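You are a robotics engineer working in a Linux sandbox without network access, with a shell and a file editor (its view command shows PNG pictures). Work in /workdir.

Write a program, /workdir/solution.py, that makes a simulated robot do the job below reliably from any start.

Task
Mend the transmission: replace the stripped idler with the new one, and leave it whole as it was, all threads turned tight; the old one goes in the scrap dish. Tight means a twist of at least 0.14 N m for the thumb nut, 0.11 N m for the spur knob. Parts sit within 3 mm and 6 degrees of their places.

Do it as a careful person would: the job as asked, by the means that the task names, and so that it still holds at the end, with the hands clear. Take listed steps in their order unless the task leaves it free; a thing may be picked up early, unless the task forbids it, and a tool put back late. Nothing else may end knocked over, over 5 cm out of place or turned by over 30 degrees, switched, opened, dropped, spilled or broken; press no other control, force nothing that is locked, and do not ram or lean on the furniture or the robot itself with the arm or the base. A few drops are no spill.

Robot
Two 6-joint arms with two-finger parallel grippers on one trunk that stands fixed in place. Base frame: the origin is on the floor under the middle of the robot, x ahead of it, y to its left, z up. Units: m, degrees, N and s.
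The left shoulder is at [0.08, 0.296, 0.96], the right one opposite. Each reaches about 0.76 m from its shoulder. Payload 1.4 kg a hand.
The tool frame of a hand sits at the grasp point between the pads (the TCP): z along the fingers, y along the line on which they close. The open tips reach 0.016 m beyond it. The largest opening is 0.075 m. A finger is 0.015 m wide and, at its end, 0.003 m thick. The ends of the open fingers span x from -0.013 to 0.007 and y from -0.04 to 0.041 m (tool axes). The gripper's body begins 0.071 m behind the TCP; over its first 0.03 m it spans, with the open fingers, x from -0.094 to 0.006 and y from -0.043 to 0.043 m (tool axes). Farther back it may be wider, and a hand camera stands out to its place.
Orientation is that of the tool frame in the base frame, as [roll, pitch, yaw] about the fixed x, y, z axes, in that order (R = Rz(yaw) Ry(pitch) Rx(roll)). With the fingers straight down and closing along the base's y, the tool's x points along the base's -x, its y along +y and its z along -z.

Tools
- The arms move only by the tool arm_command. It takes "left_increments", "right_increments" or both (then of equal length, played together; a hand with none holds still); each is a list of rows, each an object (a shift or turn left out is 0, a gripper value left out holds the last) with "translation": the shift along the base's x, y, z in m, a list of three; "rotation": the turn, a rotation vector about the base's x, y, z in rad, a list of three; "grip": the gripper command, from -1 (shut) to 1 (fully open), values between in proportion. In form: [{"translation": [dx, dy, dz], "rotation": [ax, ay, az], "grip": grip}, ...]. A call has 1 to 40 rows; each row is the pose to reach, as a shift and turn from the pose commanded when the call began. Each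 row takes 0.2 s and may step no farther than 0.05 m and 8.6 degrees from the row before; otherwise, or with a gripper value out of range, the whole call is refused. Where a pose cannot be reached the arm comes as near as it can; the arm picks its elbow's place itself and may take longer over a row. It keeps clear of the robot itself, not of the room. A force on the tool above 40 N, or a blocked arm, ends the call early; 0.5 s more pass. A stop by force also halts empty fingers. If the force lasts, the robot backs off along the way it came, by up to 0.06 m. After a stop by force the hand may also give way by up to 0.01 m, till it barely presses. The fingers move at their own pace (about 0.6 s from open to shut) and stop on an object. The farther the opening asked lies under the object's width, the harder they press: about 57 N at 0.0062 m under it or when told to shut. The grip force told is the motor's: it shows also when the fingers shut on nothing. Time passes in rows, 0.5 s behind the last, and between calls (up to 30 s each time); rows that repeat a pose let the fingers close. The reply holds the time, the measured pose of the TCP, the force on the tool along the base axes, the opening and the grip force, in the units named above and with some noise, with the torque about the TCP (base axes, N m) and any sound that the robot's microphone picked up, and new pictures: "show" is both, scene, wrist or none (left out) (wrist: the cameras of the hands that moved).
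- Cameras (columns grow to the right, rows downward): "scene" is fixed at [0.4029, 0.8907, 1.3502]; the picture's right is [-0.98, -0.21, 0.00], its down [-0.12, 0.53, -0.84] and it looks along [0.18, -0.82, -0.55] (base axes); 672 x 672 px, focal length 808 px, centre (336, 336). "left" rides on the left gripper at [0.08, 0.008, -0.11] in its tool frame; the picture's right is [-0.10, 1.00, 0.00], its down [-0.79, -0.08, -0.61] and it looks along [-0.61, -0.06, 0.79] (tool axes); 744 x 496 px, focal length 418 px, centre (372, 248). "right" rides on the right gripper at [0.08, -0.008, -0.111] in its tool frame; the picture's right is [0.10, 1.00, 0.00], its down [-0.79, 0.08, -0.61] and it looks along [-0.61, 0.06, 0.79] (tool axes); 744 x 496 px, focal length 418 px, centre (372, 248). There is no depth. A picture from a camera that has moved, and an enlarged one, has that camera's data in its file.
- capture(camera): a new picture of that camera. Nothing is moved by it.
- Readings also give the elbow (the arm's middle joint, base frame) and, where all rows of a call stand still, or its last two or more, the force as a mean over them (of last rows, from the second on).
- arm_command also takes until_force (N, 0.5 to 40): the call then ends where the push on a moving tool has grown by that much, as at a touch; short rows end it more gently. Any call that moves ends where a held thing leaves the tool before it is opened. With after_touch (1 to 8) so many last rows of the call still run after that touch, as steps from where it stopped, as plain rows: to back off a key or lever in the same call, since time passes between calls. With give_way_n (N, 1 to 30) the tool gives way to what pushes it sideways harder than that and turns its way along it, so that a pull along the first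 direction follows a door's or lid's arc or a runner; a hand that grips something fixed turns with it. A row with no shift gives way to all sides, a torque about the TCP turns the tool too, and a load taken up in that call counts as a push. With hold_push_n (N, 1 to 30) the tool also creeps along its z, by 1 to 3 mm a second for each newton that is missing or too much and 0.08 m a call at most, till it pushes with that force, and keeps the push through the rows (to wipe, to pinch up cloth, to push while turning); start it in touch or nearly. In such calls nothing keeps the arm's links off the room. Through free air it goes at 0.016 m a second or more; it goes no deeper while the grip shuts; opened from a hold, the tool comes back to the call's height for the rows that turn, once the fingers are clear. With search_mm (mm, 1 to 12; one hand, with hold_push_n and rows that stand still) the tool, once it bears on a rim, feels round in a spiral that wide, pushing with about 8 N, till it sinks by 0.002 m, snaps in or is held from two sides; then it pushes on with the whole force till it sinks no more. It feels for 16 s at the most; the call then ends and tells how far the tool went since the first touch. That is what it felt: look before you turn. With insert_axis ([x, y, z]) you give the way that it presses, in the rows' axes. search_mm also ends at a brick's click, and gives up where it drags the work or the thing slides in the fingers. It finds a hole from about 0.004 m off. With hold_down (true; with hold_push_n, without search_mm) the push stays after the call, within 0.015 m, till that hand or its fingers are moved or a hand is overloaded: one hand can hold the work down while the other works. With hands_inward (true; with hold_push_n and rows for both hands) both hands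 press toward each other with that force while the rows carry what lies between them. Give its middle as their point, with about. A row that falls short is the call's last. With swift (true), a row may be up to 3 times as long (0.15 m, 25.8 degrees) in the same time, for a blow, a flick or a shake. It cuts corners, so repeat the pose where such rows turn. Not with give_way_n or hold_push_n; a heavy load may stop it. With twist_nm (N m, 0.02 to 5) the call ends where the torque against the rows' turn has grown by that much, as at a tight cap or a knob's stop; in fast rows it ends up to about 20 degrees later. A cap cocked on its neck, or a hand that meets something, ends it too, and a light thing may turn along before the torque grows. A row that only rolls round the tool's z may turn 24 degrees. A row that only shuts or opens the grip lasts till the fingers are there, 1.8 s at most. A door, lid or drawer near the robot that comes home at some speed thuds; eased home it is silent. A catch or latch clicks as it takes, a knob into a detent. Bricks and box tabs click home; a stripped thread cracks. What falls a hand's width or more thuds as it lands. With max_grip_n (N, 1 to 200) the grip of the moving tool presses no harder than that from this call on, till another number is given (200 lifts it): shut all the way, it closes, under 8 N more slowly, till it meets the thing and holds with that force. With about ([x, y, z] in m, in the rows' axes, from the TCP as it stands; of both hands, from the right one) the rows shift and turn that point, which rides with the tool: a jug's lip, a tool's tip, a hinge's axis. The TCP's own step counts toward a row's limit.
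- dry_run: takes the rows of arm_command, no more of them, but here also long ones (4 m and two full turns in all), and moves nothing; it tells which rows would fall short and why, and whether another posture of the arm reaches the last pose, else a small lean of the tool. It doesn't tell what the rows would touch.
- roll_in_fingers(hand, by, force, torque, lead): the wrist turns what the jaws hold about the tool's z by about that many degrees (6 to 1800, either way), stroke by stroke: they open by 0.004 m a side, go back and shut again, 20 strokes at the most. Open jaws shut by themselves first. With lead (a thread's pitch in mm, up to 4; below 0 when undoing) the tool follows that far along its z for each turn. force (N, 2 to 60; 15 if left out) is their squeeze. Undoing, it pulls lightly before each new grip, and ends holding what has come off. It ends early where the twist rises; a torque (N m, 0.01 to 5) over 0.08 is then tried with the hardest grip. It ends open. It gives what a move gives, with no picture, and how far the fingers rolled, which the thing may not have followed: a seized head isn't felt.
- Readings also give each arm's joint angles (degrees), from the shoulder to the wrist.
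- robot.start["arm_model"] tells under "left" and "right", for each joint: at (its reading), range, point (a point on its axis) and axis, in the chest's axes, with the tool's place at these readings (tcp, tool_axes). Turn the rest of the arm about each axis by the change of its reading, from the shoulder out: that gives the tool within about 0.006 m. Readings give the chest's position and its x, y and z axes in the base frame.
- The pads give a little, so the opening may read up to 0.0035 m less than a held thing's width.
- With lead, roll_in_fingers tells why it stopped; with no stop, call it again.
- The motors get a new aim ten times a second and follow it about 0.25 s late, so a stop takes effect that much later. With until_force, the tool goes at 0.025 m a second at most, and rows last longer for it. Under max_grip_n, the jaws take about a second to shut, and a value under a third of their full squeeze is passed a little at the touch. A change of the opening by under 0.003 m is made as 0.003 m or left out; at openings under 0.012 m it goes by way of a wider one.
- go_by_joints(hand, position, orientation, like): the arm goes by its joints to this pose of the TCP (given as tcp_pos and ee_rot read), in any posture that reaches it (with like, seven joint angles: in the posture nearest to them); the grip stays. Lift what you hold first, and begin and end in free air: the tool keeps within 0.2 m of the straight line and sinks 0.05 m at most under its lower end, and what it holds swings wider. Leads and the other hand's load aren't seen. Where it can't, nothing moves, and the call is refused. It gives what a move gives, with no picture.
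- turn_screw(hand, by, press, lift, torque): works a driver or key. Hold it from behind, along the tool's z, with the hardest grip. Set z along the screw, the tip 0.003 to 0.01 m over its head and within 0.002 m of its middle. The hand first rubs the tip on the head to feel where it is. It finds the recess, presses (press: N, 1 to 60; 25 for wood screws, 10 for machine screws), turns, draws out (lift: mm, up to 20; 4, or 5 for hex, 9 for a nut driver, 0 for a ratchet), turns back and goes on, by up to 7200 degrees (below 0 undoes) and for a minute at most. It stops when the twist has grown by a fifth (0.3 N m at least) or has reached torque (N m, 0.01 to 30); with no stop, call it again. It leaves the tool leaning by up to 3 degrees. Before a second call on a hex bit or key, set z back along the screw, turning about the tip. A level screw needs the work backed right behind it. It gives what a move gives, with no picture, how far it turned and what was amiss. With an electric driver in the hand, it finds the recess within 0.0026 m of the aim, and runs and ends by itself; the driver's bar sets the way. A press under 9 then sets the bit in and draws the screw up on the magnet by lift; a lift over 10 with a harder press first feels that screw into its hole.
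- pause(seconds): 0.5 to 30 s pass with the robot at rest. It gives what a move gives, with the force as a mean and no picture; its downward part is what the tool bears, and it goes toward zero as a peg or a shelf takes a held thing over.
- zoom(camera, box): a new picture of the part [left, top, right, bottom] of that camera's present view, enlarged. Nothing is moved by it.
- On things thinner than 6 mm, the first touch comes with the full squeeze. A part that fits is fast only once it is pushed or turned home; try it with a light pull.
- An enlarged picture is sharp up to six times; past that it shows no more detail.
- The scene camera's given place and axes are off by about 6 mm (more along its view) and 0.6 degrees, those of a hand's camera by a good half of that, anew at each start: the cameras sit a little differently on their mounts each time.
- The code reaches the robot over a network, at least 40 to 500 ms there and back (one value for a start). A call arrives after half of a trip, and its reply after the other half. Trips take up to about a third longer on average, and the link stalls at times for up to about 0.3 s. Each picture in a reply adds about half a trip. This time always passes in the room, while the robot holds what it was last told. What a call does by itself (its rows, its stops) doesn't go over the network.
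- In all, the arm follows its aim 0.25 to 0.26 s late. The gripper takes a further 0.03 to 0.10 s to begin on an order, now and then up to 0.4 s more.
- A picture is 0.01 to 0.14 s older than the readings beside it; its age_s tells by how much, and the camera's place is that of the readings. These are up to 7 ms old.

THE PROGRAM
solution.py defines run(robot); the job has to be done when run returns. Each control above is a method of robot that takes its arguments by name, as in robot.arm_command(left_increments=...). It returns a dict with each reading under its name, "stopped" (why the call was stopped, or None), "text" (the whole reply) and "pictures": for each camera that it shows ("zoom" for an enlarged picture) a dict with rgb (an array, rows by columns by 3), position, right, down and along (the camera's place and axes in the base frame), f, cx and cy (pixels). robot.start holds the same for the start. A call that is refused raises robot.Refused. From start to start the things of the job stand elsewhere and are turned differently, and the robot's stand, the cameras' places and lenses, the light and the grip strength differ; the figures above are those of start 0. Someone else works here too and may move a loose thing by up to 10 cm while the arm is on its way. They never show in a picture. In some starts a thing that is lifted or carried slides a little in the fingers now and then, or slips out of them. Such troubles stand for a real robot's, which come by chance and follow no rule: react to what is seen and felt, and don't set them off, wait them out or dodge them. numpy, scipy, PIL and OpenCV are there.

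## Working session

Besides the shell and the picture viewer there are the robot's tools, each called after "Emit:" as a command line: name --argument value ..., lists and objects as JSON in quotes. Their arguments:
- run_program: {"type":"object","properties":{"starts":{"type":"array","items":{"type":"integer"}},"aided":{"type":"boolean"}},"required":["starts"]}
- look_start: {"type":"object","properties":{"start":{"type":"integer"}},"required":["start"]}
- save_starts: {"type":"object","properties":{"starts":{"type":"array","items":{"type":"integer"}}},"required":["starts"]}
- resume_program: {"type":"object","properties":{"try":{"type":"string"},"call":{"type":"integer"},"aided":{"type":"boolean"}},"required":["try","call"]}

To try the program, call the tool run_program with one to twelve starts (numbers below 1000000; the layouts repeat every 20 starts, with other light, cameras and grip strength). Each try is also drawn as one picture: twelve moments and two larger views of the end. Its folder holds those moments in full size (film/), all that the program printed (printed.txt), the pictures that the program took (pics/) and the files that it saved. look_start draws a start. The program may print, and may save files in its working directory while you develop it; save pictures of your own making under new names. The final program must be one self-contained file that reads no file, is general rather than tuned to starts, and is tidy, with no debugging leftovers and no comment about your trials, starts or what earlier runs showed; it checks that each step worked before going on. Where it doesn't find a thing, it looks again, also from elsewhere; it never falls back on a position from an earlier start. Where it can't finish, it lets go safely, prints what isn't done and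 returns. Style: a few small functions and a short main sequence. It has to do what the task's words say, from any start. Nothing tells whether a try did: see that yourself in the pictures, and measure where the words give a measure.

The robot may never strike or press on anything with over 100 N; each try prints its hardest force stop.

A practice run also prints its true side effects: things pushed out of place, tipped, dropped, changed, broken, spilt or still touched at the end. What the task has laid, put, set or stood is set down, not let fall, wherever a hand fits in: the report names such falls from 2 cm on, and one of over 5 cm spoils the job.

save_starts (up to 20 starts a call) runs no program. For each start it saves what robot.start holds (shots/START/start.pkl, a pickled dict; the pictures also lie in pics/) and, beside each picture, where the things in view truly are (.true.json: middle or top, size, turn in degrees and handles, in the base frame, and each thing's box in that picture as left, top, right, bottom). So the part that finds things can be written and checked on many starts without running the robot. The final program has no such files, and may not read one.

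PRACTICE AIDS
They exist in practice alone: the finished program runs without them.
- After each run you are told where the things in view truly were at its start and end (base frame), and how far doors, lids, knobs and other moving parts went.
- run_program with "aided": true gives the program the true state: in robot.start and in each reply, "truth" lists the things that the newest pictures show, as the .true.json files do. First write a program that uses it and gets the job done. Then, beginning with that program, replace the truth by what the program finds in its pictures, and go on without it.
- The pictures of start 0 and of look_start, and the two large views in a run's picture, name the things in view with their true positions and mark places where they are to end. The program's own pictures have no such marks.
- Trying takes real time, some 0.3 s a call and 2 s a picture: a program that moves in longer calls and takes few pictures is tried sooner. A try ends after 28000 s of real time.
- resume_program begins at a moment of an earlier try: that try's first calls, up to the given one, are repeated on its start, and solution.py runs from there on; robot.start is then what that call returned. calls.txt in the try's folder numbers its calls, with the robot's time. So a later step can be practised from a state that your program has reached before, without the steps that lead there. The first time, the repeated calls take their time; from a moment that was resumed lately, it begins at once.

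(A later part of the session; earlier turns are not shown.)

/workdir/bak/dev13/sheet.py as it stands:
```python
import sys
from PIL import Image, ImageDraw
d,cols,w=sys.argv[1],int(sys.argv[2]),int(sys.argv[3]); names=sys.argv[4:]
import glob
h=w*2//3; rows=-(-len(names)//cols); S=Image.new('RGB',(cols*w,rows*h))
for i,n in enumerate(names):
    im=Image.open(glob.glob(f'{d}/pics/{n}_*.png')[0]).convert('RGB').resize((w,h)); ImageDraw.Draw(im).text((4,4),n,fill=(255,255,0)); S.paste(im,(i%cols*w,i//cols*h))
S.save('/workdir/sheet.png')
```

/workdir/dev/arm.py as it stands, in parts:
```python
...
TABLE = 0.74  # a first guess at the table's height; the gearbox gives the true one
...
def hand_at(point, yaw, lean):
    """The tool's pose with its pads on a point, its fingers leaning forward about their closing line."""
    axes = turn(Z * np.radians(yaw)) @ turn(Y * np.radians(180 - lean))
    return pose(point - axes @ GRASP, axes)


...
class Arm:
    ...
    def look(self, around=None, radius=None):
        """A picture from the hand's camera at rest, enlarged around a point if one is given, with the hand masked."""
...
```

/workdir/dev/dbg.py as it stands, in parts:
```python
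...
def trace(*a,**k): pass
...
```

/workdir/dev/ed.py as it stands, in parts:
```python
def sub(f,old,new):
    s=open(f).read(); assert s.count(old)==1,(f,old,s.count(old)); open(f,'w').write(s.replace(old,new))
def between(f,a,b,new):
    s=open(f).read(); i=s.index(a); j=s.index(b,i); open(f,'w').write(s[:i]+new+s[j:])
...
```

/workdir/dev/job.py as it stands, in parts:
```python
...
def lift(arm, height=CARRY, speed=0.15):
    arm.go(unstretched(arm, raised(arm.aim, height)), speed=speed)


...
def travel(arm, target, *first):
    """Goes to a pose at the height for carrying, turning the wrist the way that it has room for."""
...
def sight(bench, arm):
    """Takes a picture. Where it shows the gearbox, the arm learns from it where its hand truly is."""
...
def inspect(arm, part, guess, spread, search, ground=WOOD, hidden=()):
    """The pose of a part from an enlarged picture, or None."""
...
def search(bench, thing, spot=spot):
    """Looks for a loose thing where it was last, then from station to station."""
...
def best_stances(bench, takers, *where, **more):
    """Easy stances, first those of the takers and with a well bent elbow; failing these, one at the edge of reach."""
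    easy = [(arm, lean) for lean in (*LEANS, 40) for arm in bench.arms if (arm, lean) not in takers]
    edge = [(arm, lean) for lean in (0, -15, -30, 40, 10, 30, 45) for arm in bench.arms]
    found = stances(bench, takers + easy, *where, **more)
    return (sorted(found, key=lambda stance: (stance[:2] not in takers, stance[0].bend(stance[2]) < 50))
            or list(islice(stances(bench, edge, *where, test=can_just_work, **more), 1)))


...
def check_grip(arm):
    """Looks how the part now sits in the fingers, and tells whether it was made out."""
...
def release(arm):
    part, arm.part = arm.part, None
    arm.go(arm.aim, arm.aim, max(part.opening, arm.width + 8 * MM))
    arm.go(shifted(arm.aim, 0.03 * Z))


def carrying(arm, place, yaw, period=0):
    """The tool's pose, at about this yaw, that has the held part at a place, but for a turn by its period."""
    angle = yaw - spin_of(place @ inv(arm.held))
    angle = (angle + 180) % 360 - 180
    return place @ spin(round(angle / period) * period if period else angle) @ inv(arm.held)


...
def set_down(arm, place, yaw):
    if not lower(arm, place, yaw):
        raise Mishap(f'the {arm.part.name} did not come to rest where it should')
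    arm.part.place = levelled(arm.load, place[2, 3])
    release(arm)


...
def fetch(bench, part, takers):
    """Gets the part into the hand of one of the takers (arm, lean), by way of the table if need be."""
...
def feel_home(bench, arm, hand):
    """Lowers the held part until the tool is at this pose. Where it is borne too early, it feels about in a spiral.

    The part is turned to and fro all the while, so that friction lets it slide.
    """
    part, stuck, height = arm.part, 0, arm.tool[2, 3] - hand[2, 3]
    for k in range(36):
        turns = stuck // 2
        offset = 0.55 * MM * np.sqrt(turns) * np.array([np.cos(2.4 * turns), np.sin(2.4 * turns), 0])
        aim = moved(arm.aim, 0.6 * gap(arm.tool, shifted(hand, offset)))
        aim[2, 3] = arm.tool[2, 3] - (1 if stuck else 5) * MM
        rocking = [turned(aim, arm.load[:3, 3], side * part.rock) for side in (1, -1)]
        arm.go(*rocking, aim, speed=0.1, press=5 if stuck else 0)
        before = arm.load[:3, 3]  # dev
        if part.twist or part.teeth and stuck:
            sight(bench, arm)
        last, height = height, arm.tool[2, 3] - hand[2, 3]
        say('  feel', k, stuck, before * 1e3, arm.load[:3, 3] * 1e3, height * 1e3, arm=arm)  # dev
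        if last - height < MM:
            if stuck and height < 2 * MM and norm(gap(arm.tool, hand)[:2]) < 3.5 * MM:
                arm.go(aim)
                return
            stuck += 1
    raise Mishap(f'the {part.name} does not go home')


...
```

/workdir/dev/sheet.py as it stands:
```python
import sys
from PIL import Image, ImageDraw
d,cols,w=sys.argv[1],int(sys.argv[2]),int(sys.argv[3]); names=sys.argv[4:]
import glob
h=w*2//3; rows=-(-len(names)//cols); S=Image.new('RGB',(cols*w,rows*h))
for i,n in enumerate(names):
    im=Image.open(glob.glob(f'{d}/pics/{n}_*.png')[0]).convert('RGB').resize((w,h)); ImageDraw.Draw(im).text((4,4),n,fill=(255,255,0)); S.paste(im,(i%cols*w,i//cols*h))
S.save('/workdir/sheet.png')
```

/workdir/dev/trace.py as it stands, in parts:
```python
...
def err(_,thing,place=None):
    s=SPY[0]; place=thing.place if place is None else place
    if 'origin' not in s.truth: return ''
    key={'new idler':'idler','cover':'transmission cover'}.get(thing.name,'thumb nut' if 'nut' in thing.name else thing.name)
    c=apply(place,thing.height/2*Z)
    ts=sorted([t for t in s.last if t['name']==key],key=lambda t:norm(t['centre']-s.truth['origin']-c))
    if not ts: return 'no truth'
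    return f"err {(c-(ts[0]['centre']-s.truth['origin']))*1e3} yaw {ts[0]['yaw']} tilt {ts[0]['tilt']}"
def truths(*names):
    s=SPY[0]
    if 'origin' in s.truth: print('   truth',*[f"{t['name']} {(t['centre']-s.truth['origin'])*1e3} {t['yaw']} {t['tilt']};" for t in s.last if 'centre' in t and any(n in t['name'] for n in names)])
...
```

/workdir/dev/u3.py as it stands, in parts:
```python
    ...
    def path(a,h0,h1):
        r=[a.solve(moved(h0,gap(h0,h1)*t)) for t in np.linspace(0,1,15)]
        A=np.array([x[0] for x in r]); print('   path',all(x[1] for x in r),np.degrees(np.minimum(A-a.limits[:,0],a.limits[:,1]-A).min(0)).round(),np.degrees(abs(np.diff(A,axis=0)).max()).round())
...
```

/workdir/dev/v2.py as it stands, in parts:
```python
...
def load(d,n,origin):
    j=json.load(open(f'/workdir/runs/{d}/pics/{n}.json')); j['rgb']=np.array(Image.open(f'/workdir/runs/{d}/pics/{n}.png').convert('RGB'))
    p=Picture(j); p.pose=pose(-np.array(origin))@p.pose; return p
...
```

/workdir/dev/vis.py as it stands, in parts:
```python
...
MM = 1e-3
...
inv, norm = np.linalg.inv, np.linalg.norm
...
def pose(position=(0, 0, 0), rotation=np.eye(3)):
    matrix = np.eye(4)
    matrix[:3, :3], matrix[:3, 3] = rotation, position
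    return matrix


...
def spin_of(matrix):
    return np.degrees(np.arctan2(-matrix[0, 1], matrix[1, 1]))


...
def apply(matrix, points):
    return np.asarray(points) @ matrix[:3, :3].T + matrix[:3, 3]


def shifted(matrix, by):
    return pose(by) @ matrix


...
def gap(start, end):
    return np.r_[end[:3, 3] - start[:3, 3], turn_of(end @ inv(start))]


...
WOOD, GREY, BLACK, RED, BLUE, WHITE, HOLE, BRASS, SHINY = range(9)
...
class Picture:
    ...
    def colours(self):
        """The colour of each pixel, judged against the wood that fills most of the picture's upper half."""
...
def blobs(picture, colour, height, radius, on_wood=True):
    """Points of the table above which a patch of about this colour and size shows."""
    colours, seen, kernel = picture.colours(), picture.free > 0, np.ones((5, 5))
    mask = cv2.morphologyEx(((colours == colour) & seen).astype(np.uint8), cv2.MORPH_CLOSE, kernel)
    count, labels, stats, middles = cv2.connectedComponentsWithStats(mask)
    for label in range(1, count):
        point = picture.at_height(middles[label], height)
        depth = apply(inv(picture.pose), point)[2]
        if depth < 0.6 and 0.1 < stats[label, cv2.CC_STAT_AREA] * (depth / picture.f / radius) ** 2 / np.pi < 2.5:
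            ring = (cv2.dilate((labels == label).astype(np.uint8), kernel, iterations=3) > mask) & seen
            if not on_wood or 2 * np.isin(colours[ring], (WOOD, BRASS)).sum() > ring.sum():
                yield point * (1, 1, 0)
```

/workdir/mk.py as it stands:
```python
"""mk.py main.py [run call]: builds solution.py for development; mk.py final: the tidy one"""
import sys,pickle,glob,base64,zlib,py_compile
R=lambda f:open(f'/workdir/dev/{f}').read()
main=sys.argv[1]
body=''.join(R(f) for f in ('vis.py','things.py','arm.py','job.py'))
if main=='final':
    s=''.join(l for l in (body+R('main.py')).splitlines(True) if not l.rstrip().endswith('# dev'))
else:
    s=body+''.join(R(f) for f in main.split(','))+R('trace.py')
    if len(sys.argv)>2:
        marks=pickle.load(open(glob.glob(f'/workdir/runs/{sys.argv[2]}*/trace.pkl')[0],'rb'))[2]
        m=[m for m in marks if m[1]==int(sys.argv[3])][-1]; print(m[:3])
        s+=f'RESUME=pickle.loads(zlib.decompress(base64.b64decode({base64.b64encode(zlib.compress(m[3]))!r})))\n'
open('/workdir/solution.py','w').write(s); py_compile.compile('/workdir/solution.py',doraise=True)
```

```bash
cd /workdir && python3 - <<'E'
import glob,re,numpy as np
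rows=[]
for f in sorted(glob.glob('/workdir/runs/*/log.txt')):
    L=open(f).read().split('\n')
    for i,l in enumerate(L):
        if 'load before' in l and 'err [' in l and 'share' in L[i-1]:
            v=lambda s:np.array(s.split(),float)
            e=v(re.search(r'err \[(.*?)\]',l)[1]); m=re.search(r'share (\S+) d \[(.*?)\] \[(.*?)\]',L[i-1])
            nxt=next((x for x in L[i:i+60] if 'MISHAP' in x or '== step' in x),'')
            rows.append((float(m[1]),np.hypot(*e[:2]),np.hypot(*(e-v(m[2]))[:2]),f.split('/')[3],'home' in nxt))
print(len(rows))
for lo,hi in ((0,.6),(.6,.7),(.7,.8),(.8,.85),(.85,.901),(.901,.95),(.95,1.01)):
    r=[x for x in rows if lo<=x[0]<hi]
    if r: print(lo,hi,len(r),'before',np.round([np.mean([x[1] for x in r]),max(x[1] for x in r)],1),'after',np.round([np.mean([x[2] for x in r]),max(x[2] for x in r)],1),'fails',sum(x[4] for x in r))
print([(x[0],round(x[1],1),round(x[2],1),x[3],x[4]) for x in rows if x[0]<=.9])
E
```

```text
41
0.95 1.01 41 before [1.9 4.1] after [0.5 1.1] fails 0
[]
```

```bash
cd /workdir && ls runs/088_start200/pics | grep png | tr '\n' ' ' | sed 's/.png//g' | cut -c590-800; echo; ls runs/086_start188/pics | grep png | tr '\n' ' ' | sed 's/.png//g' | cut -c520-860; echo; python3 - <<'E'
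import pickle,numpy as np,cv2
TR,log,marks=pickle.load(open('/workdir/runs/088_start200/trace.pkl','rb'))
t=TR[58]; im=cv2.imdecode(t['png'],1); fr=cv2.imdecode(t['free'],0)
import glob
best=min(glob.glob('/workdir/runs/088_start200/pics/*_left.png'),key=lambda f:np.abs(cv2.imread(f).astype(int)-im).mean()); print(best)
a=cv2.imread('/workdir/runs/087_start200/pics/636_left.png'); b=cv2.imread('/workdir/runs/087_start200/pics/586_left.png')
cv2.imwrite('/workdir/sheet.png',np.hstack([cv2.convertScaleAbs(cv2.resize(x[:260,200:560],None,fx=1.45,fy=1.45),alpha=1.6) for x in (im,b,a)]))
E
```

```text
1_left 572_zoom 574_zoom 583_left 584_zoom 586_left 588_left 590_left 592_left 594_left 596_left 600_left 601_zoom 603_left 604_zoom 702_left 703_zoom 705_zoom 717_left 718_zoom 720_left 724_left 726_left 728_le

m 475_left 519_left 521_left 522_zoom 524_left 545_left 546_zoom 548_zoom 557_left 558_zoom 560_left 563_left 565_left 567_left 569_left 573_left 574_zoom 576_left 577_zoom 643_left 644_zoom 646_zoom 654_left 655_zoom 657_left 666_left 668_left 670_left 672_left 674_left 676_left 678_left 682_left 683_zoom 685_left 686_zoom 755_left 756_zo

/workdir/runs/088_start200/pics/553_left.png
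```

View /workdir/sheet.png

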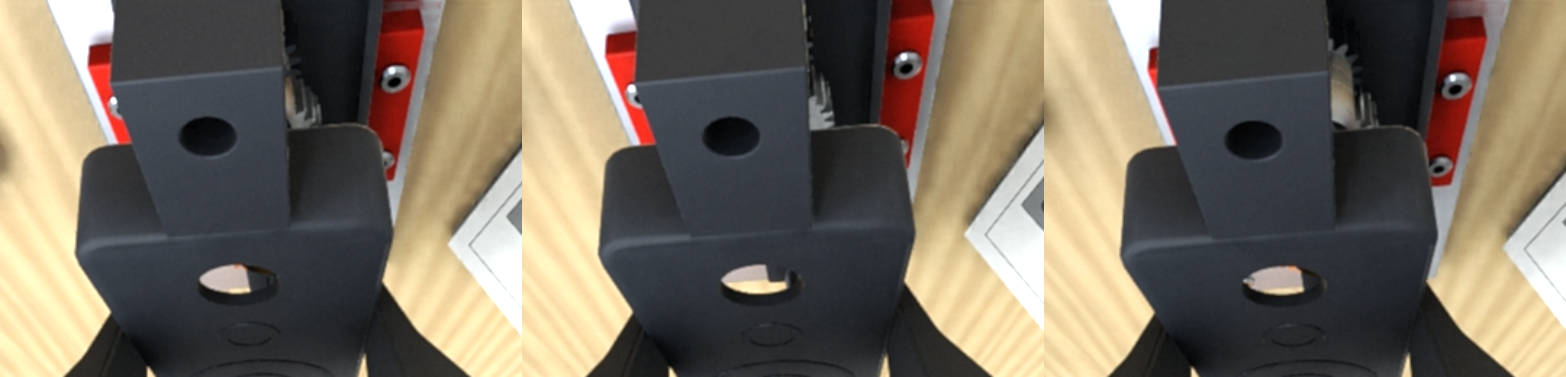

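```bash
cd /workdir && python3 dev/v2.py 088_start200 "(0.56,0.202,0.74)" 553; python3 dev/v2.py 086_start188 "(0.41,0.202,0.74)" 475 524; grep -n "def put_on" -A42 dev/job.py | grep -n "# dev"; python3 - <<'E'
import re
L=[l.split() for l in open('/workdir/runs/087_start200/calls.txt')]
s='';last=None;n=0
for l in L[500:790]:
    if l[3]!=last:
        if last: s+=f'{last[:3]}x{n} '
        last,n=l[3],0
    n+=1
print(s)
E
```

```text
553 cover 0.80 box 0.78 edges 79 cover in box [-3.5 -7.9 57.9] [2.9 0.3 0.6]
475 cover 0.84 box 0.98 edges 66 cover in box [-1.9 -4.1 61.8] [ 1.4 -0.4 -0.3]
524 cover 0.79 box 0.98 edges 58 cover in box [-0.9 -2.6 62.4] [ 1.3 -0.  -0.1]
21:850-    checkpoint(bench, 'over ' + part.name)  # dev
41:870-        say('stroke', stops, spin_of(arm.tool), part.place[2, 3] * 1e3, arm=arm)  # dev
armx3 capx1 paux1 capx1 armx3 capx1 zoox1 armx1 zoox1 armx10 capx1 armx1 capx1 paux1 capx1 zoox1 armx1 capx1 armx39 go_x1 armx1 capx1 armx1 capx1 paux1 capx1 zoox1 armx1 capx1 armx40 go_x1 armx1 capx1 paux1 capx1 armx1 capx1 zoox1 armx1 capx1 armx41 go_x1 armx1 capx1 paux1 capx1 armx1 capx1 paux1 capx1 zoox1 armx1 capx1 armx47 go_x1 armx1 capx1 paux1 capx1 armx1 capx1 paux1 capx1 zoox1 armx1 capx1 armx36 capx1 paux1 capx1 zoox1 armx1 zoox1 
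```

```bash
cd /workdir && cat dev/ed.py && python3 - <<'E'
import sys; sys.path.insert(0,'/workdir/dev')
from ed import *
sub(J,"for lean in (0, -15, -30, 40, 10, 30, 45) for arm","for lean in (0, -15, -30, -35, -40, 40, 10, 30, 45) for arm")
sub(V,"""            ring = (cv2.dilate((labels == label).astype(np.uint8), kernel, iterations=3) > mask) & seen
            if not on_wood or 2 * np.isin(colours[ring], (WOOD, BRASS)).sum() > ring.sum():
""","""            ring = colours[(cv2.dilate((labels == label).astype(np.uint8), kernel, iterations=3) > mask) & seen]
            if not on_wood or 2 * np.isin(ring, (WOOD, BRASS)).sum() > (ring != BLACK).sum():  # black may be shadow
""")
E
cat > dev/x28.py <<'E'


_say = say
def say(*a, arm=None):
    _say(*a, arm=arm)
    if a[0] == '  feel' and a[2] in (2, 10, 20) and arm.part.oblong:
        arm.look()
        print('STUCK', a[1], a[2], 'load', arm.load[:3, 3] * 1e3, f'{spin_of(arm.load):.1f}', err(arm, arm.part, arm.load))


def plan(bench, _plan=plan):
    cover = bench.parts[4]
    return _plan(bench)[:11] + [('fit', refit, cover), ('off', lay_aside, cover)] * 14
E
python3 mk.py main.py,x28.py 088_start200 478
```

```text
def sub(f,old,new):
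    s=open(f).read(); assert s.count(old)==1,(f,old,s.count(old)); open(f,'w').write(s.replace(old,new))
def between(f,a,b,new):
    s=open(f).read(); i=s.index(a); j=s.index(b,i); open(f,'w').write(s[:i]+new+s[j:])
A,J,T,V,M='dev/arm.py','dev/job.py','dev/things.py','dev/vis.py','dev/main0.py'
('step 11', 478, 11)
```

Emit:
resume_program --try "088_start200" --call 478 --aided true

```text
start 200: the program crashed; ended at 940 s after 0 calls; force stops 0; side effects: none; picture: runs/090_start200/film.png
truly, at the start (base frame, m): idler middle [0.559, 0.036, 0.749], turned 127.0 degrees; transmission cover middle [0.56, 0.202, 0.775], turned -90.0 degrees; spur gear middle [0.56, 0.232, 0.796], turned -90.0 degrees; thumb nut middle [0.56, 0.272, 0.793], turned -90.0 degrees; thumb nut middle [0.56, 0.132, 0.793], turned -90.0 degrees; spur knob middle [0.56, 0.232, 0.81], turned -90.0 degrees; gear scrap top [0.528, -0.086, 0.744], turned -138.0 degrees; scrap dish middle [0.528, -0.086, 0.752], turned -138.0 degrees
truly, at the end (base frame, m): top gear middle [0.56, 0.232, 0.78], turned -90.0 degrees; output gear middle [0.56, 0.173, 0.771], turned -90.0 degrees; idler middle [0.56, 0.209, 0.771], turned 51.0 degrees; transmission cover middle [0.486, 0.416, 0.75], turned 15.0 degrees; spur gear middle [0.455, 0.192, 0.747], turned -45.0 degrees; thumb nut middle [0.469, 0.298, 0.747], turned -16.0 degrees; thumb nut middle [0.41, 0.239, 0.747], turned -15.0 degrees; spur knob middle [0.455, 0.253, 0.747], turned -135.0 degrees; stripped idler middle [0.533, -0.085, 0.753], turned -48.0 degrees; gear scrap top [0.529, -0.086, 0.744], turned -138.0 degrees; leaflet middle [0.771, 0.297, 0.873], turned -103.0 degrees; scrap dish middle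 [0.529, -0.086, 0.752], turned -138.0 degrees
Traceback (most recent call last):
  File "solution.py", line 1574, in <module>
    _say = say
           ^^^
NameError: name 'say' is not defined
```

```bash
cd /workdir && cat > dev/x28.py <<'E'


def watch(*a, arm=None):
    SAY(*a, arm=arm)
    if a[0] == '  feel' and a[2] in (2, 10, 20) and arm.part.oblong:
        arm.look()
        print('STUCK', a[1], a[2], 'load', arm.load[:3, 3] * 1e3, f'{spin_of(arm.load):.1f}', err(arm, arm.part, arm.load))


def plan(bench, _plan=plan):
    global SAY, say
    SAY, say = say, watch
    cover = bench.parts[4]
    return _plan(bench)[:11] + [('fit', refit, cover), ('off', lay_aside, cover)] * 14
E
python3 mk.py main.py,x28.py 088_start200 478
```

```text
('step 11', 478, 11)
```

Emit:
resume_program --try "088_start200" --call 478 --aided true

```text
start 200: the program ran to its end; ended at 1200 s after 236 calls; force stops 0; side effects: none; picture: runs/091_start200/film.png
truly, at the start (base frame, m): idler middle [0.559, 0.036, 0.749], turned 127.0 degrees; transmission cover middle [0.56, 0.202, 0.775], turned -90.0 degrees; spur gear middle [0.56, 0.232, 0.796], turned -90.0 degrees; thumb nut middle [0.56, 0.272, 0.793], turned -90.0 degrees; thumb nut middle [0.56, 0.132, 0.793], turned -90.0 degrees; spur knob middle [0.56, 0.232, 0.81], turned -90.0 degrees; gear scrap top [0.528, -0.086, 0.744], turned -138.0 degrees; scrap dish middle [0.528, -0.086, 0.752], turned -138.0 degrees
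truly, at the end (base frame, m): top gear middle [0.56, 0.232, 0.78], turned -90.0 degrees; output gear middle [0.56, 0.173, 0.771], turned -90.0 degrees; idler middle [0.56, 0.209, 0.771], turned 51.0 degrees; transmission cover middle [0.455, 0.045, 0.75], turned -16.0 degrees; spur gear middle [0.455, 0.192, 0.747], turned -45.0 degrees; thumb nut middle [0.469, 0.298, 0.747], turned -16.0 degrees; thumb nut middle [0.41, 0.239, 0.747], turned -15.0 degrees; spur knob middle [0.455, 0.253, 0.747], turned -135.0 degrees; stripped idler middle [0.533, -0.085, 0.753], turned -48.0 degrees; gear scrap top [0.529, -0.086, 0.744], turned -138.0 degrees
and cover
[626] MISHAP the cover did not come to rest where it should 
[633] MISHAP? not made out in hand cover
[639] MISHAP the cover did not come to rest where it should 
[646] MISHAP? not made out in hand cover
[652] MISHAP the cover did not come to rest where it should 
[659] MISHAP? not made out in hand cover
[665] MISHAP the cover did not come to rest where it should 
[672] MISHAP? not made out in hand cover
[678] MISHAP the cover did not come to rest where it should 
FAILED at step 12
[685] MISHAP? not made out in hand cover
[691] MISHAP the cover did not come to rest where it should 
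[698] MISHAP? not made out in hand cover
[704] MISHAP the cover did not come to rest where it should
```

```bash
cd /workdir && cat > dev/v3.py <<'E'
import sys,re
for f in sys.argv[1:]:
    out=[];n=0
    for l in open(f):
        l=l.rstrip()
        if 'load before' in l: out.append('before '+l.split('before')[1].split('yaw')[0]); n=0
        elif 'load after' in l: out[-1]+=' | after'+l.split('after')[1].split('yaw')[0]
        elif '  feel' in l: n+=1
        elif 'STUCK' in l: out.append('    '+l)
        elif 'MISHAP' in l: out.append('    '+l[:80])
        elif 'height cover' in l and n: out[-1]+=f' => {n} feels'; n=0
    print(f); print(re.sub(r' +',' ','\n'.join(out)))
E
python3 dev/v3.py $(ls -d runs/*_start200 | tail -1)/log.txt
```

```text
runs/091_start200/log.txt
before [-4.6 0.4 64.9] err [ 1.2 3.2 -0.7] | after 94 [-5.5 1.2 65.7] err [0.3 3.9 0.2] 
 STUCK 3 2 load [ 2.3 0. 54.7] -0.4 err [-0.7 5. -0.8] yaw -91.0 tilt 0
 STUCK 11 10 load [ 2.2 -1.2 54.6] 0.0 err [-0.8 2.9 0.1] yaw -90.0 tilt 0
 STUCK 21 20 load [-0.1 -1.8 54.4] -0.1 err [-1.1 2.3 -0.1] yaw -90.0 tilt 0
 [540] MISHAP the cover does not go home | l t1018 pads [-0.1 -1.3 65.7] lag [ 4.
before [-8. -0.3 59. ] err [-0. 4.6 -0.5] | after 98 [-8.7 -3.9 59.9] err [-0.6 1. 0.4] => 5 feels
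 [585] MISHAP? not made out in hand cover
 [588] MISHAP? not made out in hand cover
 [594] MISHAP the cover did not come to rest where it should | l t1077 pads [-49.
 [601] MISHAP? not made out in hand cover
 [604] MISHAP? not made out in hand cover
 [607] MISHAP? not made out in hand cover
 [613] MISHAP the cover did not come to rest where it should | l t1096 pads [-110
 [620] MISHAP? not made out in hand cover
 [626] MISHAP the cover did not come to rest where it should | l t1109 pads [-110
 [633] MISHAP? not made out in hand cover
 [639] MISHAP the cover did not come to rest where it should | l t1122 pads [-111
 [646] MISHAP? not made out in hand cover
 [652] MISHAP the cover did not come to rest where it should | l t1136 pads [-111
 [659] MISHAP? not made out in hand cover
 [665] MISHAP the cover did not come to rest where it should | l t1149 pads [-112
 [672] MISHAP? not made out in hand cover
 [678] MISHAP the cover did not come to rest where it should | l t1162 pads [-111
 [685] MISHAP? not made out in hand cover
 [691] MISHAP the cover did not come to rest where it should | l t1175 pads [-111
 [698] MISHAP? not made out in hand cover
 [704] MISHAP the cover did not come to rest where it should | l t1188 pads [-111
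```

```bash
cd /workdir && awk '/^\[5(6[0-9]|7[0-9]|8[0-9]|9[0-4])\]/' runs/091_start200/log.txt | cut -c1-170 | tail -24; grep -A1 "^\[594\] MISHAP" runs/091_start200/log.txt | tail -1 | grep -o "transmission cover[^;]*"; ls runs/091_start200/pics | grep png | tr '\n' ' ' | sed 's/.png//g' | cut -c1-420
```

```text
[562]   feel 0 0 [ 2.3 -0.  55.5] [ 2.3 -0.  55.5] 30.5 | l t1038 pads [ 2.1  0.1 67.2] lag [2.1 1.3 1.4] -0.1 F [3.1 0.3 0.8] Tz -0.01 w 54.5 sq 45.1
[563]   feel 1 0 [ 1.9  0.3 55.4] [ 1.9  0.3 55.4] 30.4 | l t1040 pads [ 1.6  0.5 67.1] lag [2.8 1.7 4.9] -0.1 F [ 2.3 -0.2  2.5] Tz 0.00 w 54.5 sq 44.7
[564]   feel 2 1 [-2.2  0.7 40.2] [-2.2  0.7 40.2] 15.2 | l t1042 pads [-2.2  0.7 51.9] lag [  0.2   2.1 -14.2] -0.2 F [ 2.3 -0.3 -0.1] Tz -0.09 w 54.5 sq 45.1
[565]   feel 3 1 [-2.3  1.4 25.2] [-2.3  1.4 25.2] 0.2 | l t1044 pads [-2.4  1.4 36.9] lag [ -1.1   3.2 -14. ] -0.7 F [ 1.8 -0.4  1.8] Tz -0.04 w 54.5 sq 44.7
[566]   feel 4 1 [-0.6  2.  24.9] [-0.6  2.  24.9] -0.1 | l t1046 pads [-0.8  2.  36.6] lag [-0.8  4.6  0.7] -0.5 F [ 9.  -0.2  6.4] Tz -0.17 w 54.5 sq 44.9
[570] #7 n22 f418 share 0.96 d [ 0.3 -0.5  0.1] [-0.2  0.4 -0.1]
[571] #8 n3 f422 share 0.89 d [ 0.1 -0.8  0.1] [ 0.  -0.3  0. ]
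[571] height cover 0.6 [ 0.2 -0.8  0.1]
[571] == step 12
[571] take hold cover 30 [-90]
[573] #9 n22 f418 share 0.98 d [-0.3 -0.6 -0.3] [-0.1  0.4 -0.3]
[574] #10 n3 f439 share 0.82 d [-0.1 -0.7  0.3] [ 0.4 -0.3  0. ]
[574] height cover 0.8 [-0.  -0.6  0.3]
[581] grip cover | l t1060 pads [-0.8 -0.3 36.3] lag [0.4 0.2 1.4] -0.0 F [6.2 0.4 0.3] Tz -0.04 w 54.5 sq 44.9
[583] == holding cover
[585] #11 n3 f418 share 0.14 d [-0.2 -0.4 -2.5] [-1.9  3.4 -0.3]
[585] MISHAP? not made out in hand cover
[586] #12 n19 f418 share 0.98 d [-2.8  5.7 -4.6] [0.1 0.1 0.1]
[586] park cover [-75. 215.   0.] 15.0 68.9
[588] #13 n3 f418 share 0.16 d [ 0.4 -1.2 -2.9] [-1.1  4.1 -2.6]
[588] MISHAP? not made out in hand cover
[589] park cover [-60. 260.   0.] 15.0 109.8
[594] down cover [-49.3 263.4  21.2] [20.5 20.6 20.3 20.5] | l t1077 pads [-49.5 263.4  32.4] lag [9.9 3.2 4.7] 0.1 F [ 5.1  2.2 -1.5] Tz 0.08 w 53.8 sq 45.1
[594] MISHAP the cover did not come to rest where it should | l t1077 pads [-49.5 263.4  32.4] lag [9.9 3.2 4.7] 0.1 F [ 5.1  2.2 -1.5] Tz 0.08 w 53.8 sq 45.1
transmission cover [-46. 262.  11.] 15.0 2
535_zoom 537_zoom 548_left 550_left 551_zoom 553_zoom 555_left 563_left 572_left 584_left 599_left 600_scene 604_left 606_left 608_left 610_left 611_zoom 613_left 628_left 629_zoom 631_left 632_zoom 643_zoom 644_left 646_zoom 647_left 654_left 655_scene 660_zoom 661_left 663_zoom 664_left 666_zoom 667_left 673_left 674_scene 679_zoom 680_left 686_left 687_scene 692_zoom 693_left 699_left 700_scene 705_zoom 706_left 7
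```

```bash
cd /workdir && python3 dev/sheet.py runs/091_start200 4 360 632 643 644 654 && python3 - <<'E'
import pickle,numpy as np
TR,log,marks=pickle.load(open('/workdir/runs/091_start200/trace.pkl','rb'))
for n,name,k,o in log:
    if 580<=n<=587 and name=='arm_command': print(n,len(k['left_increments']),o['left_tcp_pos'],o['left_grip_width'],o['left_wrist_force'],o['text'].split('\n')[-1][:90])
    if n in(585,586):
        print(n,[(t['name'],np.round(t['centre'],3),t['yaw'],t['tilt']) for t in o.get('truth') or [] if 'cover' in t['name']],o.get('pictures',{}).keys())
E
grep -n "def check_grip" -A16 dev/job.py; grep -n "def lower" -A14 dev/job.py
```

```text
580 1 [0.5603, 0.2038, 0.782] 0.0686 [7.6, 0.0, 0.4] chest axes: [[1.0, 0.0, 0.0], [0.0, 1.0, 0.0], [0.0, 0.0, 1.0]]
581 1 [0.5594, 0.2034, 0.7817] 0.0545 [6.2, 0.4, 0.3] chest axes: [[1.0, 0.0, 0.0], [0.0, 1.0, 0.0], [0.0, 0.0, 1.0]]
582 8 [0.5582, 0.2044, 0.8162] 0.0538 [0.1, -0.1, -0.9] chest axes: [[1.0, 0.0, 0.0], [0.0, 1.0, 0.0], [0.0, 0.0, 1.0]]
583 5 [0.5494, 0.2064, 0.8435] 0.0538 [-5.9, 0.2, -1.4] chest axes: [[1.0, 0.0, 0.0], [0.0, 1.0, 0.0], [0.0, 0.0, 1.0]]
584 16 [0.4876, 0.4064, 0.8133] 0.0538 [5.0, 0.8, -0.5] chest axes: [[1.0, 0.0, 0.0], [0.0, 1.0, 0.0], [0.0, 0.0, 1.0]]
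585 [('transmission cover', array([0.49 , 0.41 , 0.795]), 15.0, 2)] dict_keys([])
586 [('transmission cover', array([0.49 , 0.41 , 0.795]), 15.0, 2)] dict_keys([])
587 4 [0.498, 0.4549, 0.8074] 0.0538 [1.5, -0.2, 0.3] chest axes: [[1.0, 0.0, 0.0], [0.0, 1.0, 0.0], [0.0, 0.0, 1.0]]
369:def check_grip(arm):
370-    """Looks how the part now sits in the fingers, and tells whether it was made out."""
371-    place = inspect(arm, arm.part, arm.load, (2 * MM, 0.05), 6 * MM, GREY)
372-    if place is not None:
373-        say('in hand', arm.part.name, gap(arm.load, place) * [1e3, 1e3, 1e3, 57.3, 57.3, 57.3], err(arm, arm.part, place))  # dev
374-        arm.held = inv(arm.tool) @ place
375-    else: say('MISHAP? not made out in hand', arm.part.name)  # dev
376-    return place is not None
377-
378-
379-def release(arm):
380-    part, arm.part = arm.part, None
381-    arm.go(arm.aim, arm.aim, max(part.opening, arm.width + 8 * MM))
382-    arm.go(shifted(arm.aim, 0.03 * Z))
383-
384-
385-def carrying(arm, place, yaw, period=0):
418:def lower(arm, place, yaw):
419-    """Lowers the held part toward a place until it is borne, and tells whether that was about there."""
420-    arm.go(shifted(carrying(arm, place, yaw), 0.012 * Z), speed=0.4)
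421-    heights, push = [arm.load[2, 3] - place[2, 3]], arm.push
422-    while (len(heights) < 4 or heights[-4] - heights[-1] > 2.5 * MM) and heights[-1] > -0.02 and arm.push < push + 11:
423-        arm.go(shifted(arm.aim, -4 * MM * Z), speed=0.07)
424-        heights.append(arm.load[2, 3] - place[2, 3])
425-    ease(arm)
426-    say('down', arm.part.name, arm.load[:3, 3] * 1e3, np.array(heights) * 1e3, arm=arm)  # dev
427-    return -0.02 < heights[-1] < 0.012
428-
429-
430-def set_down(arm, place, yaw):
431-    if not lower(arm, place, yaw):
432-        raise Mishap(f'the {arm.part.name} did not come to rest where it should')
```

View /workdir/sheet.png

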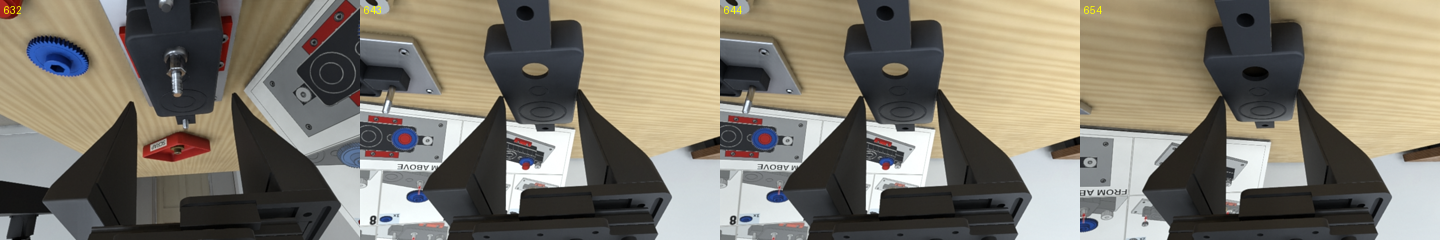

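```bash
cd /workdir && python3 - <<'E'
import sys; sys.path.insert(0,'/workdir/dev')
from ed import *
between(J,"def check_grip(arm):","def release(arm):",'''def check_grip(arm):
    """Looks how the part now sits in the fingers, and tells whether that is about as it was gripped."""
    for slide in (0, 7 * MM, 14 * MM):
        place = inspect(arm, arm.part, shifted(arm.load, -slide * Z), (2 * MM, 0.05), 6 * MM, GREY)
        if place is not None:
            say('in hand', arm.part.name, slide * 1e3, gap(arm.load, place) * [1e3, 1e3, 1e3, 57.3, 57.3, 57.3], err(arm, arm.part, place))  # dev
            arm.held = inv(arm.tool) @ place
            return not slide
    say('MISHAP? not made out in hand', arm.part.name)  # dev
    return False


''')
sub(J,'''        if part.twist or part.teeth and stuck:
            sight(bench, arm)
''','''        if part.twist or stuck:
            (glimpse if part.oblong else sight)(bench, arm)
''')
E
sed -i 's/a\[2\] in (2, 10, 20)/a[2] in (99,)/' dev/x28.py
cat > dev/v3.py <<'E'
import sys,re,numpy as np
for f in sys.argv[1:]:
    out=[''];n=0
    for l in open(f):
        l=l.rstrip()
        if 'load after' in l:
            m=re.search(r'after (\d+) \[(.*?)\] err \[(.*?)\]',l)
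            if m and len(out[-1])<150: out[-1]+=' z%.0f:%s(%.0f,%.0f)'%(float(m[2].split()[2]),m[1],*map(float,m[3].split()[:2]))
        elif '  feel' in l: n+=1
        elif 'in hand cover' in l and 'MISHAP' not in l and 'cover 0' not in l: out[-1]+=' SLID '+l.split('cover')[1].split('yaw')[0]
        elif 'MISHAP' in l: out[-1]+=' '+l.split('|')[0][:70]; out.append('')
        elif 'height cover' in l and n: out[-1]+=f' => {n} feels'; n=0; out.append('')
    print(f); print(re.sub(r' +',' ','\n'.join(out)))
E
python3 mk.py main.py,x28.py 091_start200 583
```

```text
('holding cover', 583, 12)
```

Emit:
resume_program --try "091_start200" --call 583 --aided true

```text
start 200: the program ran to its end; ended at 2238 s after 1025 calls; force stops 0; side effects: none; picture: runs/092_start200/film.png
truly, at the start (base frame, m): idler middle [0.559, 0.036, 0.749], turned 127.0 degrees; transmission cover middle [0.56, 0.202, 0.775], turned -90.0 degrees; spur gear middle [0.56, 0.232, 0.796], turned -90.0 degrees; thumb nut middle [0.56, 0.272, 0.793], turned -90.0 degrees; thumb nut middle [0.56, 0.132, 0.793], turned -90.0 degrees; spur knob middle [0.56, 0.232, 0.81], turned -90.0 degrees; gear scrap top [0.528, -0.086, 0.744], turned -138.0 degrees; scrap dish middle [0.528, -0.086, 0.752], turned -138.0 degrees
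truly, at the end (base frame, m): top gear middle [0.56, 0.232, 0.78], turned -92.0 degrees; output gear middle [0.56, 0.173, 0.771], turned -90.0 degrees; idler middle [0.56, 0.209, 0.771], turned 51.0 degrees; transmission cover middle [0.455, 0.402, 0.75], turned 15.0 degrees; spur gear middle [0.455, 0.192, 0.747], turned -45.0 degrees; thumb nut middle [0.469, 0.298, 0.747], turned -16.0 degrees; thumb nut middle [0.41, 0.239, 0.747], turned -15.0 degrees; spur knob middle [0.455, 0.253, 0.747], turned -135.0 degrees; stripped idler middle [0.533, -0.085, 0.753], turned -48.0 degrees; gear scrap top [0.529, -0.086, 0.744], turned -138.0 degrees
[693] MISHAP the cover does not go home 
[883] MISHAP the left arm stopped in row 1 (left hand): the held thing left the tool; the commanded 
[1545] MISHAP the cover does not go home
```

```bash
cd /workdir && python3 dev/v3.py $(ls -d runs/*_start200 | tail -1)/log.txt
```

```text
runs/092_start200/log.txt
 z62:97(-1,0) z30:99(0,-0) z30:99(0,-0) z30:99(0,-1) z30:99(0,-1) z29:99(-0,-1) z29:99(0,-1) z29:99(0,-1) z29:99(0,-1) z29:99(0,-1) z29:99(0,-1) z29:99(0,-1) [693] MISHAP the cover does not go home 
 z59:95(-0,1) z26:99(0,0) => 45 feels
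 z63:97(-0,0) z26:99(-1,-1) => 7 feels
 z62:96(-0,-0) z25:99(0,0) => 8 feels
 [883] MISHAP the left arm stopped in row 1 (left hand): the held thing
 z64:97(-0,-1) z25:99(0,-0) => 8 feels
 z61:97(-0,0) z25:99(0,-1) => 7 feels
 z64:97(0,-1) z26:99(0,0) => 8 feels
 z59:93(0,1) z25:99(-0,-0) => 8 feels
 z62:94(-0,1) z55:97(0,-0) z41:98(0,-1) z26:99(-1,-1) z25:99(0,-1) => 6 feels
 z64:98(-0,1) z25:99(0,-1) => 8 feels
 z61:92(-0,0) z25:99(-0,-1) => 8 feels
 z62:98(-0,2) z42:99(0,-1) z26:99(-1,-1) z25:99(-0,-1) => 5 feels
 z63:100(0,1) z55:99(-0,-0) z55:99(-0,0) z41:99(-0,-0) z26:99(0,-0) z25:99(0,-0) => 7 feels
 z63:92(0,1) z30:99(0,-0) z30:99(0,-0) z30:99(0,-1) z30:99(0,-1) z30:99(0,-1) z30:99(0,-1) z30:99(0,-1) z30:99(0,-1) z30:98(0,-1) z30:99(0,-0) z30:99(0,-0) [1545] MISHAP the cover does not go home 
 z63:97(0,3) z55:98(0,-0) z55:99(0,-1) z43:97(0,-0) z32:99(-0,-0) z26:99(0,-0) z26:99(0,-1) => 44 feels
```

```bash
cd /workdir && f=runs/092_start200/log.txt; grep -E "in hand|  feel|grip cover" $f | awk -F'[][]' '($2>590 && $2<700)||($2>1440&&$2<1548)' | sed -E 's/\] \[[^]]*\] / ] /; s/\| l t[0-9]+ pads \[[^]]*\]//; s/ sq.*//; s/ +/ /g' | awk 'NR<=16 || (NR>=36 && NR<=54)' | cut -c1-150; grep "load after" $f | awk -F'[][]' '($2>625 && $2<695)||($2>1470&&$2<1545)' | sed -E 's/.*err/err/; s/ +/ /g' | awk 'NR%9==1'; grep "in hand cover" $f | sed -E 's/ +/ /g' | awk 'NR%2==0' | cut -c1-110 | head -16
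```

```text
[604] grip cover lag [1.2 0.8 2.5] -0.1 F [1.8 0.2 1.6] Tz -0.01 w 54.5
[614] in hand cover 0.0 [ 0.3 0. 0.4 0.6 -1.1 -0.2] err [ 1.6 2. -2.1] yaw -90.0 tilt 1
[619] feel 0 0 [-0.3 1.1 52.1 ] 27.1 lag [-0.6 -0.2 -1.9] -0.4 F [ 0.5 0.3 -1. ] Tz 0.00 w 54.5
[620] feel 1 0 [-0.8 0.6 45.6 ] 20.6 lag [-1.1 -0.1 -1.5] -0.4 F [2.9 0.1 0. ] Tz 0.07 w 54.5
[621] feel 2 0 [-0.6 0.6 37. ] 12.0 lag [-1.6 0.3 -3.6] -0.2 F [10.8 0.2 -1.4] Tz -0.05 w 54.5
[622] feel 3 0 [-0.1 -0.8 32.1 ] 7.0 lag [-1.5 -0.8 0.1] -0.2 F [-6.2 0.5 0.8] Tz -0.04 w 54.5
[623] feel 4 0 [-0.3 1. 31.6 ] 6.6 lag [-1.7 0.6 4.5] -0.0 F [-12.1 0.6 1.8] Tz -0.09 w 54.5
[625] feel 5 1 [-1.2 1.1 28.9 ] 5.4 lag [-1.2 -0.3 -0.1] -0.3 F [-7.6 -0.7 5.7] Tz -0.13 w 54.5
[627] feel 6 1 [ 0. 1.1 29.9 ] 5.0 lag [-1.1 -0.4 0.6] -0.3 F [ 1.1 -1.6 5.5] Tz -0.02 w 54.5
[629] feel 7 2 [ 0.3 1.1 29.9 ] 4.9 lag [-0.6 -0.5 0.9] -0.4 F [ 8.1 -2.3 6.5] Tz -0.04 w 54.5
[631] feel 8 3 [-0.3 0.5 29.2 ] 4.7 lag [-0.2 -0.8 0.8] -0.5 F [-3.1 0. 4.7] Tz -0.01 w 54.5
[633] feel 9 4 [ 0.3 -0.5 29.8 ] 4.3 lag [ 0.2 -0.4 0.6] -0.3 F [ 9.4 -1.1 4.8] Tz -0.07 w 54.5
[635] feel 10 5 [ 0.3 0.8 29.5 ] 4.3 lag [ 0.4 -0. 1. ] -0.1 F [ 3.3 -0.9 6.2] Tz -0.03 w 54.5
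[637] feel 11 6 [ 0.1 1.4 28.5 ] 4.1 lag [ 0.1 -0.5 0.9] -0.4 F [-9.8 -1.5 5.3] Tz 0.07 w 54.5
[639] feel 12 7 [ 0.3 0.5 29.8 ] 4.3 lag [ 0. -1. 1.2] -0.4 F [ 5.2 -0.7 5.9] Tz 0.02 w 54.5
[641] feel 13 8 [ 0.4 0.8 29.9 ] 4.2 lag [ 0.8 -1. 0.9] -0.4 F [ 9.3 -1.4 5.4] Tz -0.04 w 54.5
[689] feel 33 28 [-0.3 1. 28.9 ] 4.1 lag [ 1.8 -8.7 0.9] -0.6 F [0.7 0.8 5.8] Tz -0.04 w 54.5
[691] feel 34 29 [-0.1 1. 29.1 ] 4.0 lag [ 2.6 -9.6 0.9] -0.7 F [11.3 -1.4 3.9] Tz 0.01 w 54.5
[693] feel 35 30 [-0.3 -0. 29. ] 4.2 lag [ 2.8 -8.5 1.1] -0.7 F [ 3.7 -0.1 4.1] Tz -0.02 w 54.5
[1443] grip cover lag [ 0.6 -1.4 2.2] 0.1 F [-0.6 -0.3 0.2] Tz 0.04 w 54.5
[1447] in hand cover 0.0 [-1.8 -0.2 -0. 0.3 0.4 0.1] err [-3.3 6.9 2.8] yaw 14.0 tilt 1
[1465] grip cover lag [1.2 0.9 2.2] 0.2 F [3.4 0.5 0.4] Tz 0.05 w 54.5
[1473] in hand cover 0.0 [ 0.5 0.4 0.5 1.2 -1.2 0. ] err [ 2.6 1.4 -3.5] yaw -90.0 tilt 1
[1478] feel 0 0 [-0.8 0.7 54.2 ] 29.2 lag [-0.4 -0.4 0.1] -0.2 F [ 4.1 -1.3 -0.8] Tz -0.02 w 54.5
[1479] feel 1 0 [-0.6 0.1 47.2 ] 22.2 lag [-0.6 -0.5 -2.1] -0.2 F [ 0.2 -0.7 -1.4] Tz 0.04 w 54.5
[1480] feel 2 0 [-0.4 1. 40.6 ] 15.6 lag [-0.8 0.5 -1.6] -0.0 F [-8.3 0.2 -1. ] Tz 0.00 w 54.5
[1481] feel 3 0 [-1.4 -0.5 32.3 ] 7.3 lag [-2. -0.5 -3.2] 0.0 F [-3. -0.2 -0.2] Tz 0.01 w 54.5
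[1482] feel 4 0 [-0.2 -0.6 30.6 ] 5.6 lag [-1.6 -0.9 3.3] 0.2 F [ 2. -0.1 1.5] Tz 0.01 w 54.5
[1483] feel 5 0 [-0.4 0.6 30. ] 5.0 lag [-1.9 -0. 4.4] 0.2 F [-7.3 0.6 1.1] Tz 0.06 w 54.5
[1485] feel 6 1 [-1.2 1.3 28.3 ] 4.9 lag [-1.7 -0.9 1. ] 0.0 F [-1.8 -0.3 6. ] Tz -0.02 w 54.5
[1487] feel 7 2 [ 0.1 1. 29.9 ] 5.0 lag [-1.3 -1.2 1. ] -0.1 F [ 2. -0.9 6. ] Tz 0.04 w 54.5
[1489] feel 8 3 [ 0.2 1. 30.2 ] 4.8 lag [-1. -1.3 0.9] -0.2 F [ 5.8 -1.5 5.9] Tz -0.01 w 54.5
[1491] feel 9 4 [-0.1 1.1 29.7 ] 4.8 lag [-0.9 -0.6 1. ] -0.2 F [ 2.4 -1.1 6.8] Tz -0.02 w 54.5
[1493] feel 10 5 [ 0.1 0.5 29.6 ] 4.9 lag [-0.5 -0.1 1. ] -0.1 F [-2.8 0.1 5.8] Tz 0.01 w 54.5
[1495] feel 11 6 [ 0.4 1. 30. ] 4.7 lag [-0.7 -0.5 0.8] -0.1 F [ 9.2 -0.6 6.3] Tz -0.01 w 54.5
err [ 0.2 -0.1 4.4] yaw -90.0 tilt 1
err [ 0.4 -1.2 3.6] yaw -90.0 tilt 0
err [ 0.2 -0.7 3.5] yaw -90.0 tilt 0
err [-0.2 -0.5 3.6] yaw -90.0 tilt 1
err [ 0.4 -0.9 4.2] yaw -90.0 tilt 1
err [ 0.6 -0.2 4. ] yaw -90.0 tilt 1
err [ 0.3 -1.1 3.9] yaw -90.0 tilt 1
[614] in hand cover 0.0 [ 0.3 0. 0.4 0.6 -1.1 -0.2] err [ 1.6 2. -2.1] yaw -90.0 tilt 1
[748] in hand cover 0.0 [-2.5 -0.4 -0.2 0.5 0.4 -0.1] err [-6.4 6.2 -0.2] yaw 14.0 tilt 1
[809] in hand cover 0.0 [ 0. 0.3 -0. 0.6 0.6 -0.2] err [-7.8 5.8 0.8] yaw 14.0 tilt 1
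[866] in hand cover 0.0 [-1.1 -0. 0.1 0.5 0.6 -0.1] err [-7.9 5.8 0. ] yaw 14.0 tilt 1
[951] in hand cover 0.0 [-0.2 0.1 0. 0.1 0.5 -0.3] err [-5.8 5. 1.3] yaw 14.0 tilt 1
[1018] in hand cover 0.0 [-2.1 -0.3 0.1 0.4 0.6 0.1] err [-6.2 6. 1.5] yaw 14.0 tilt 1
[1084] in hand cover 0.0 [-1. 0.1 0.5 0.6 0.6 -0. ] err [-8.7 5.9 1.4] yaw 14.0 tilt 1
[1138] in hand cover 0.0 [-0.6 0.2 0.8 0.5 0.6 -0. ] err [-6.8 5.6 1.8] yaw 14.0 tilt 1
[1200] in hand cover 0.0 [-0.6 0. -0.4 0.2 0.4 0.2] err [-0.7 6.4 3.2] yaw 14.0 tilt 1
[1262] in hand cover 0.0 [-0.2 0.2 0.2 0.2 0.5 -0.2] err [-5.5 5.3 2.9] yaw 14.0 tilt 1
[1319] in hand cover 0.0 [-1. -0. -0.1 0.2 0.5 0.1] err [-6.3 5.6 2.8] yaw 14.0 tilt 1
[1377] in hand cover 0.0 [-1.2 -0.2 0.3 0. 0.4 0.1] err [-1.5 5.9 3.2] yaw 14.0 tilt 1
[1447] in hand cover 0.0 [-1.8 -0.2 -0. 0.3 0.4 0.1] err [-3.3 6.9 2.8] yaw 14.0 tilt 1
[1558] in hand cover 0.0 [-0.1 0.6 -3.9 0.6 0.2 -0.1] err [ 1.3 3.5 -2.9] yaw -90.0 tilt 1
```

```bash
cd /workdir && cat > dev/x29.py <<'E'


def displace(bench, part, x, y):
    old = part.place
    arm = fetch(bench, part, [(bench.left, -40)])
    place = pose(apply(inv(arm.box), (x, y, TABLE)) * (1, 1, 0))
    travel(arm, shifted(carrying(arm, place, 0), 0.06 * Z))
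    set_down(arm, place, 0)
    lift(arm)
    arm.look()
    truths(part.name.split()[-1], 'spur')
    part.place = old
    travel(arm, hand_at(np.array([0, 0, 0.13]), -20, 20))


def plan(bench, _plan=plan):
    knob, spur, left_nut, right_nut = bench.parts[:4]
    p = _plan(bench)
    return [*p[:13], ('d', displace, right_nut, 0.175, 0.27), p[13], ('d', displace, spur, 0.178, 0.157), p[14],
            ('d', displace, knob, 0.172, 0.2), p[15]]
E
python3 mk.py main.py,x29.py 088_start207 518
```

```text
('step 13', 518, 13)
```

Emit:
resume_program --try "088_start207" --call 518 --aided true

```text
start 207: the program ran to its end; ended at 2544 s after 1275 calls; force stops 1, the hardest at 40 N; side effects: none; picture: runs/093_start207/film.png
truly, at the start (base frame, m): idler middle [0.324, -0.003, 0.749], turned 34.0 degrees; transmission cover middle [0.36, 0.152, 0.775], turned -90.0 degrees; spur gear middle [0.36, 0.182, 0.796], turned -90.0 degrees; thumb nut middle [0.36, 0.222, 0.793], turned -90.0 degrees; thumb nut middle [0.36, 0.082, 0.793], turned -90.0 degrees; spur knob middle [0.36, 0.182, 0.81], turned -90.0 degrees; gear scrap top [0.462, -0.045, 0.744], turned -99.0 degrees; scrap dish middle [0.462, -0.045, 0.752], turned -99.0 degrees; leaflet middle [0.639, 0.171, 0.873], turned -87.0 degrees
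truly, at the end (base frame, m): top gear middle [0.36, 0.182, 0.78], turned -90.0 degrees; transmission cover middle [0.36, 0.152, 0.775], turned -90.0 degrees; spur gear middle [0.253, 0.141, 0.747], turned -105.0 degrees; thumb nut middle [0.36, 0.222, 0.793], turned -51.0 degrees; thumb nut middle [0.36, 0.082, 0.793], turned -180.0 degrees; spur knob middle [0.255, 0.202, 0.747], turned 168.0 degrees; stripped idler middle [0.464, -0.049, 0.753], turned -34.0 degrees; gear scrap top [0.462, -0.045, 0.744], turned -99.0 degrees
[828] MISHAP the spur gear could not be picked up 
[987] MISHAP the spur gear could not be picked up 
[1157] MISHAP the spur gear could not be picked up 
[1307] MISHAP the spur gear could not be picked up 
[1462] MISHAP the spur gear could not be picked up 
[1626] MISHAP the spur gear could not be picked up 
[1786] MISHAP the spur gear could not be picked up 
FAILED at step 15
```

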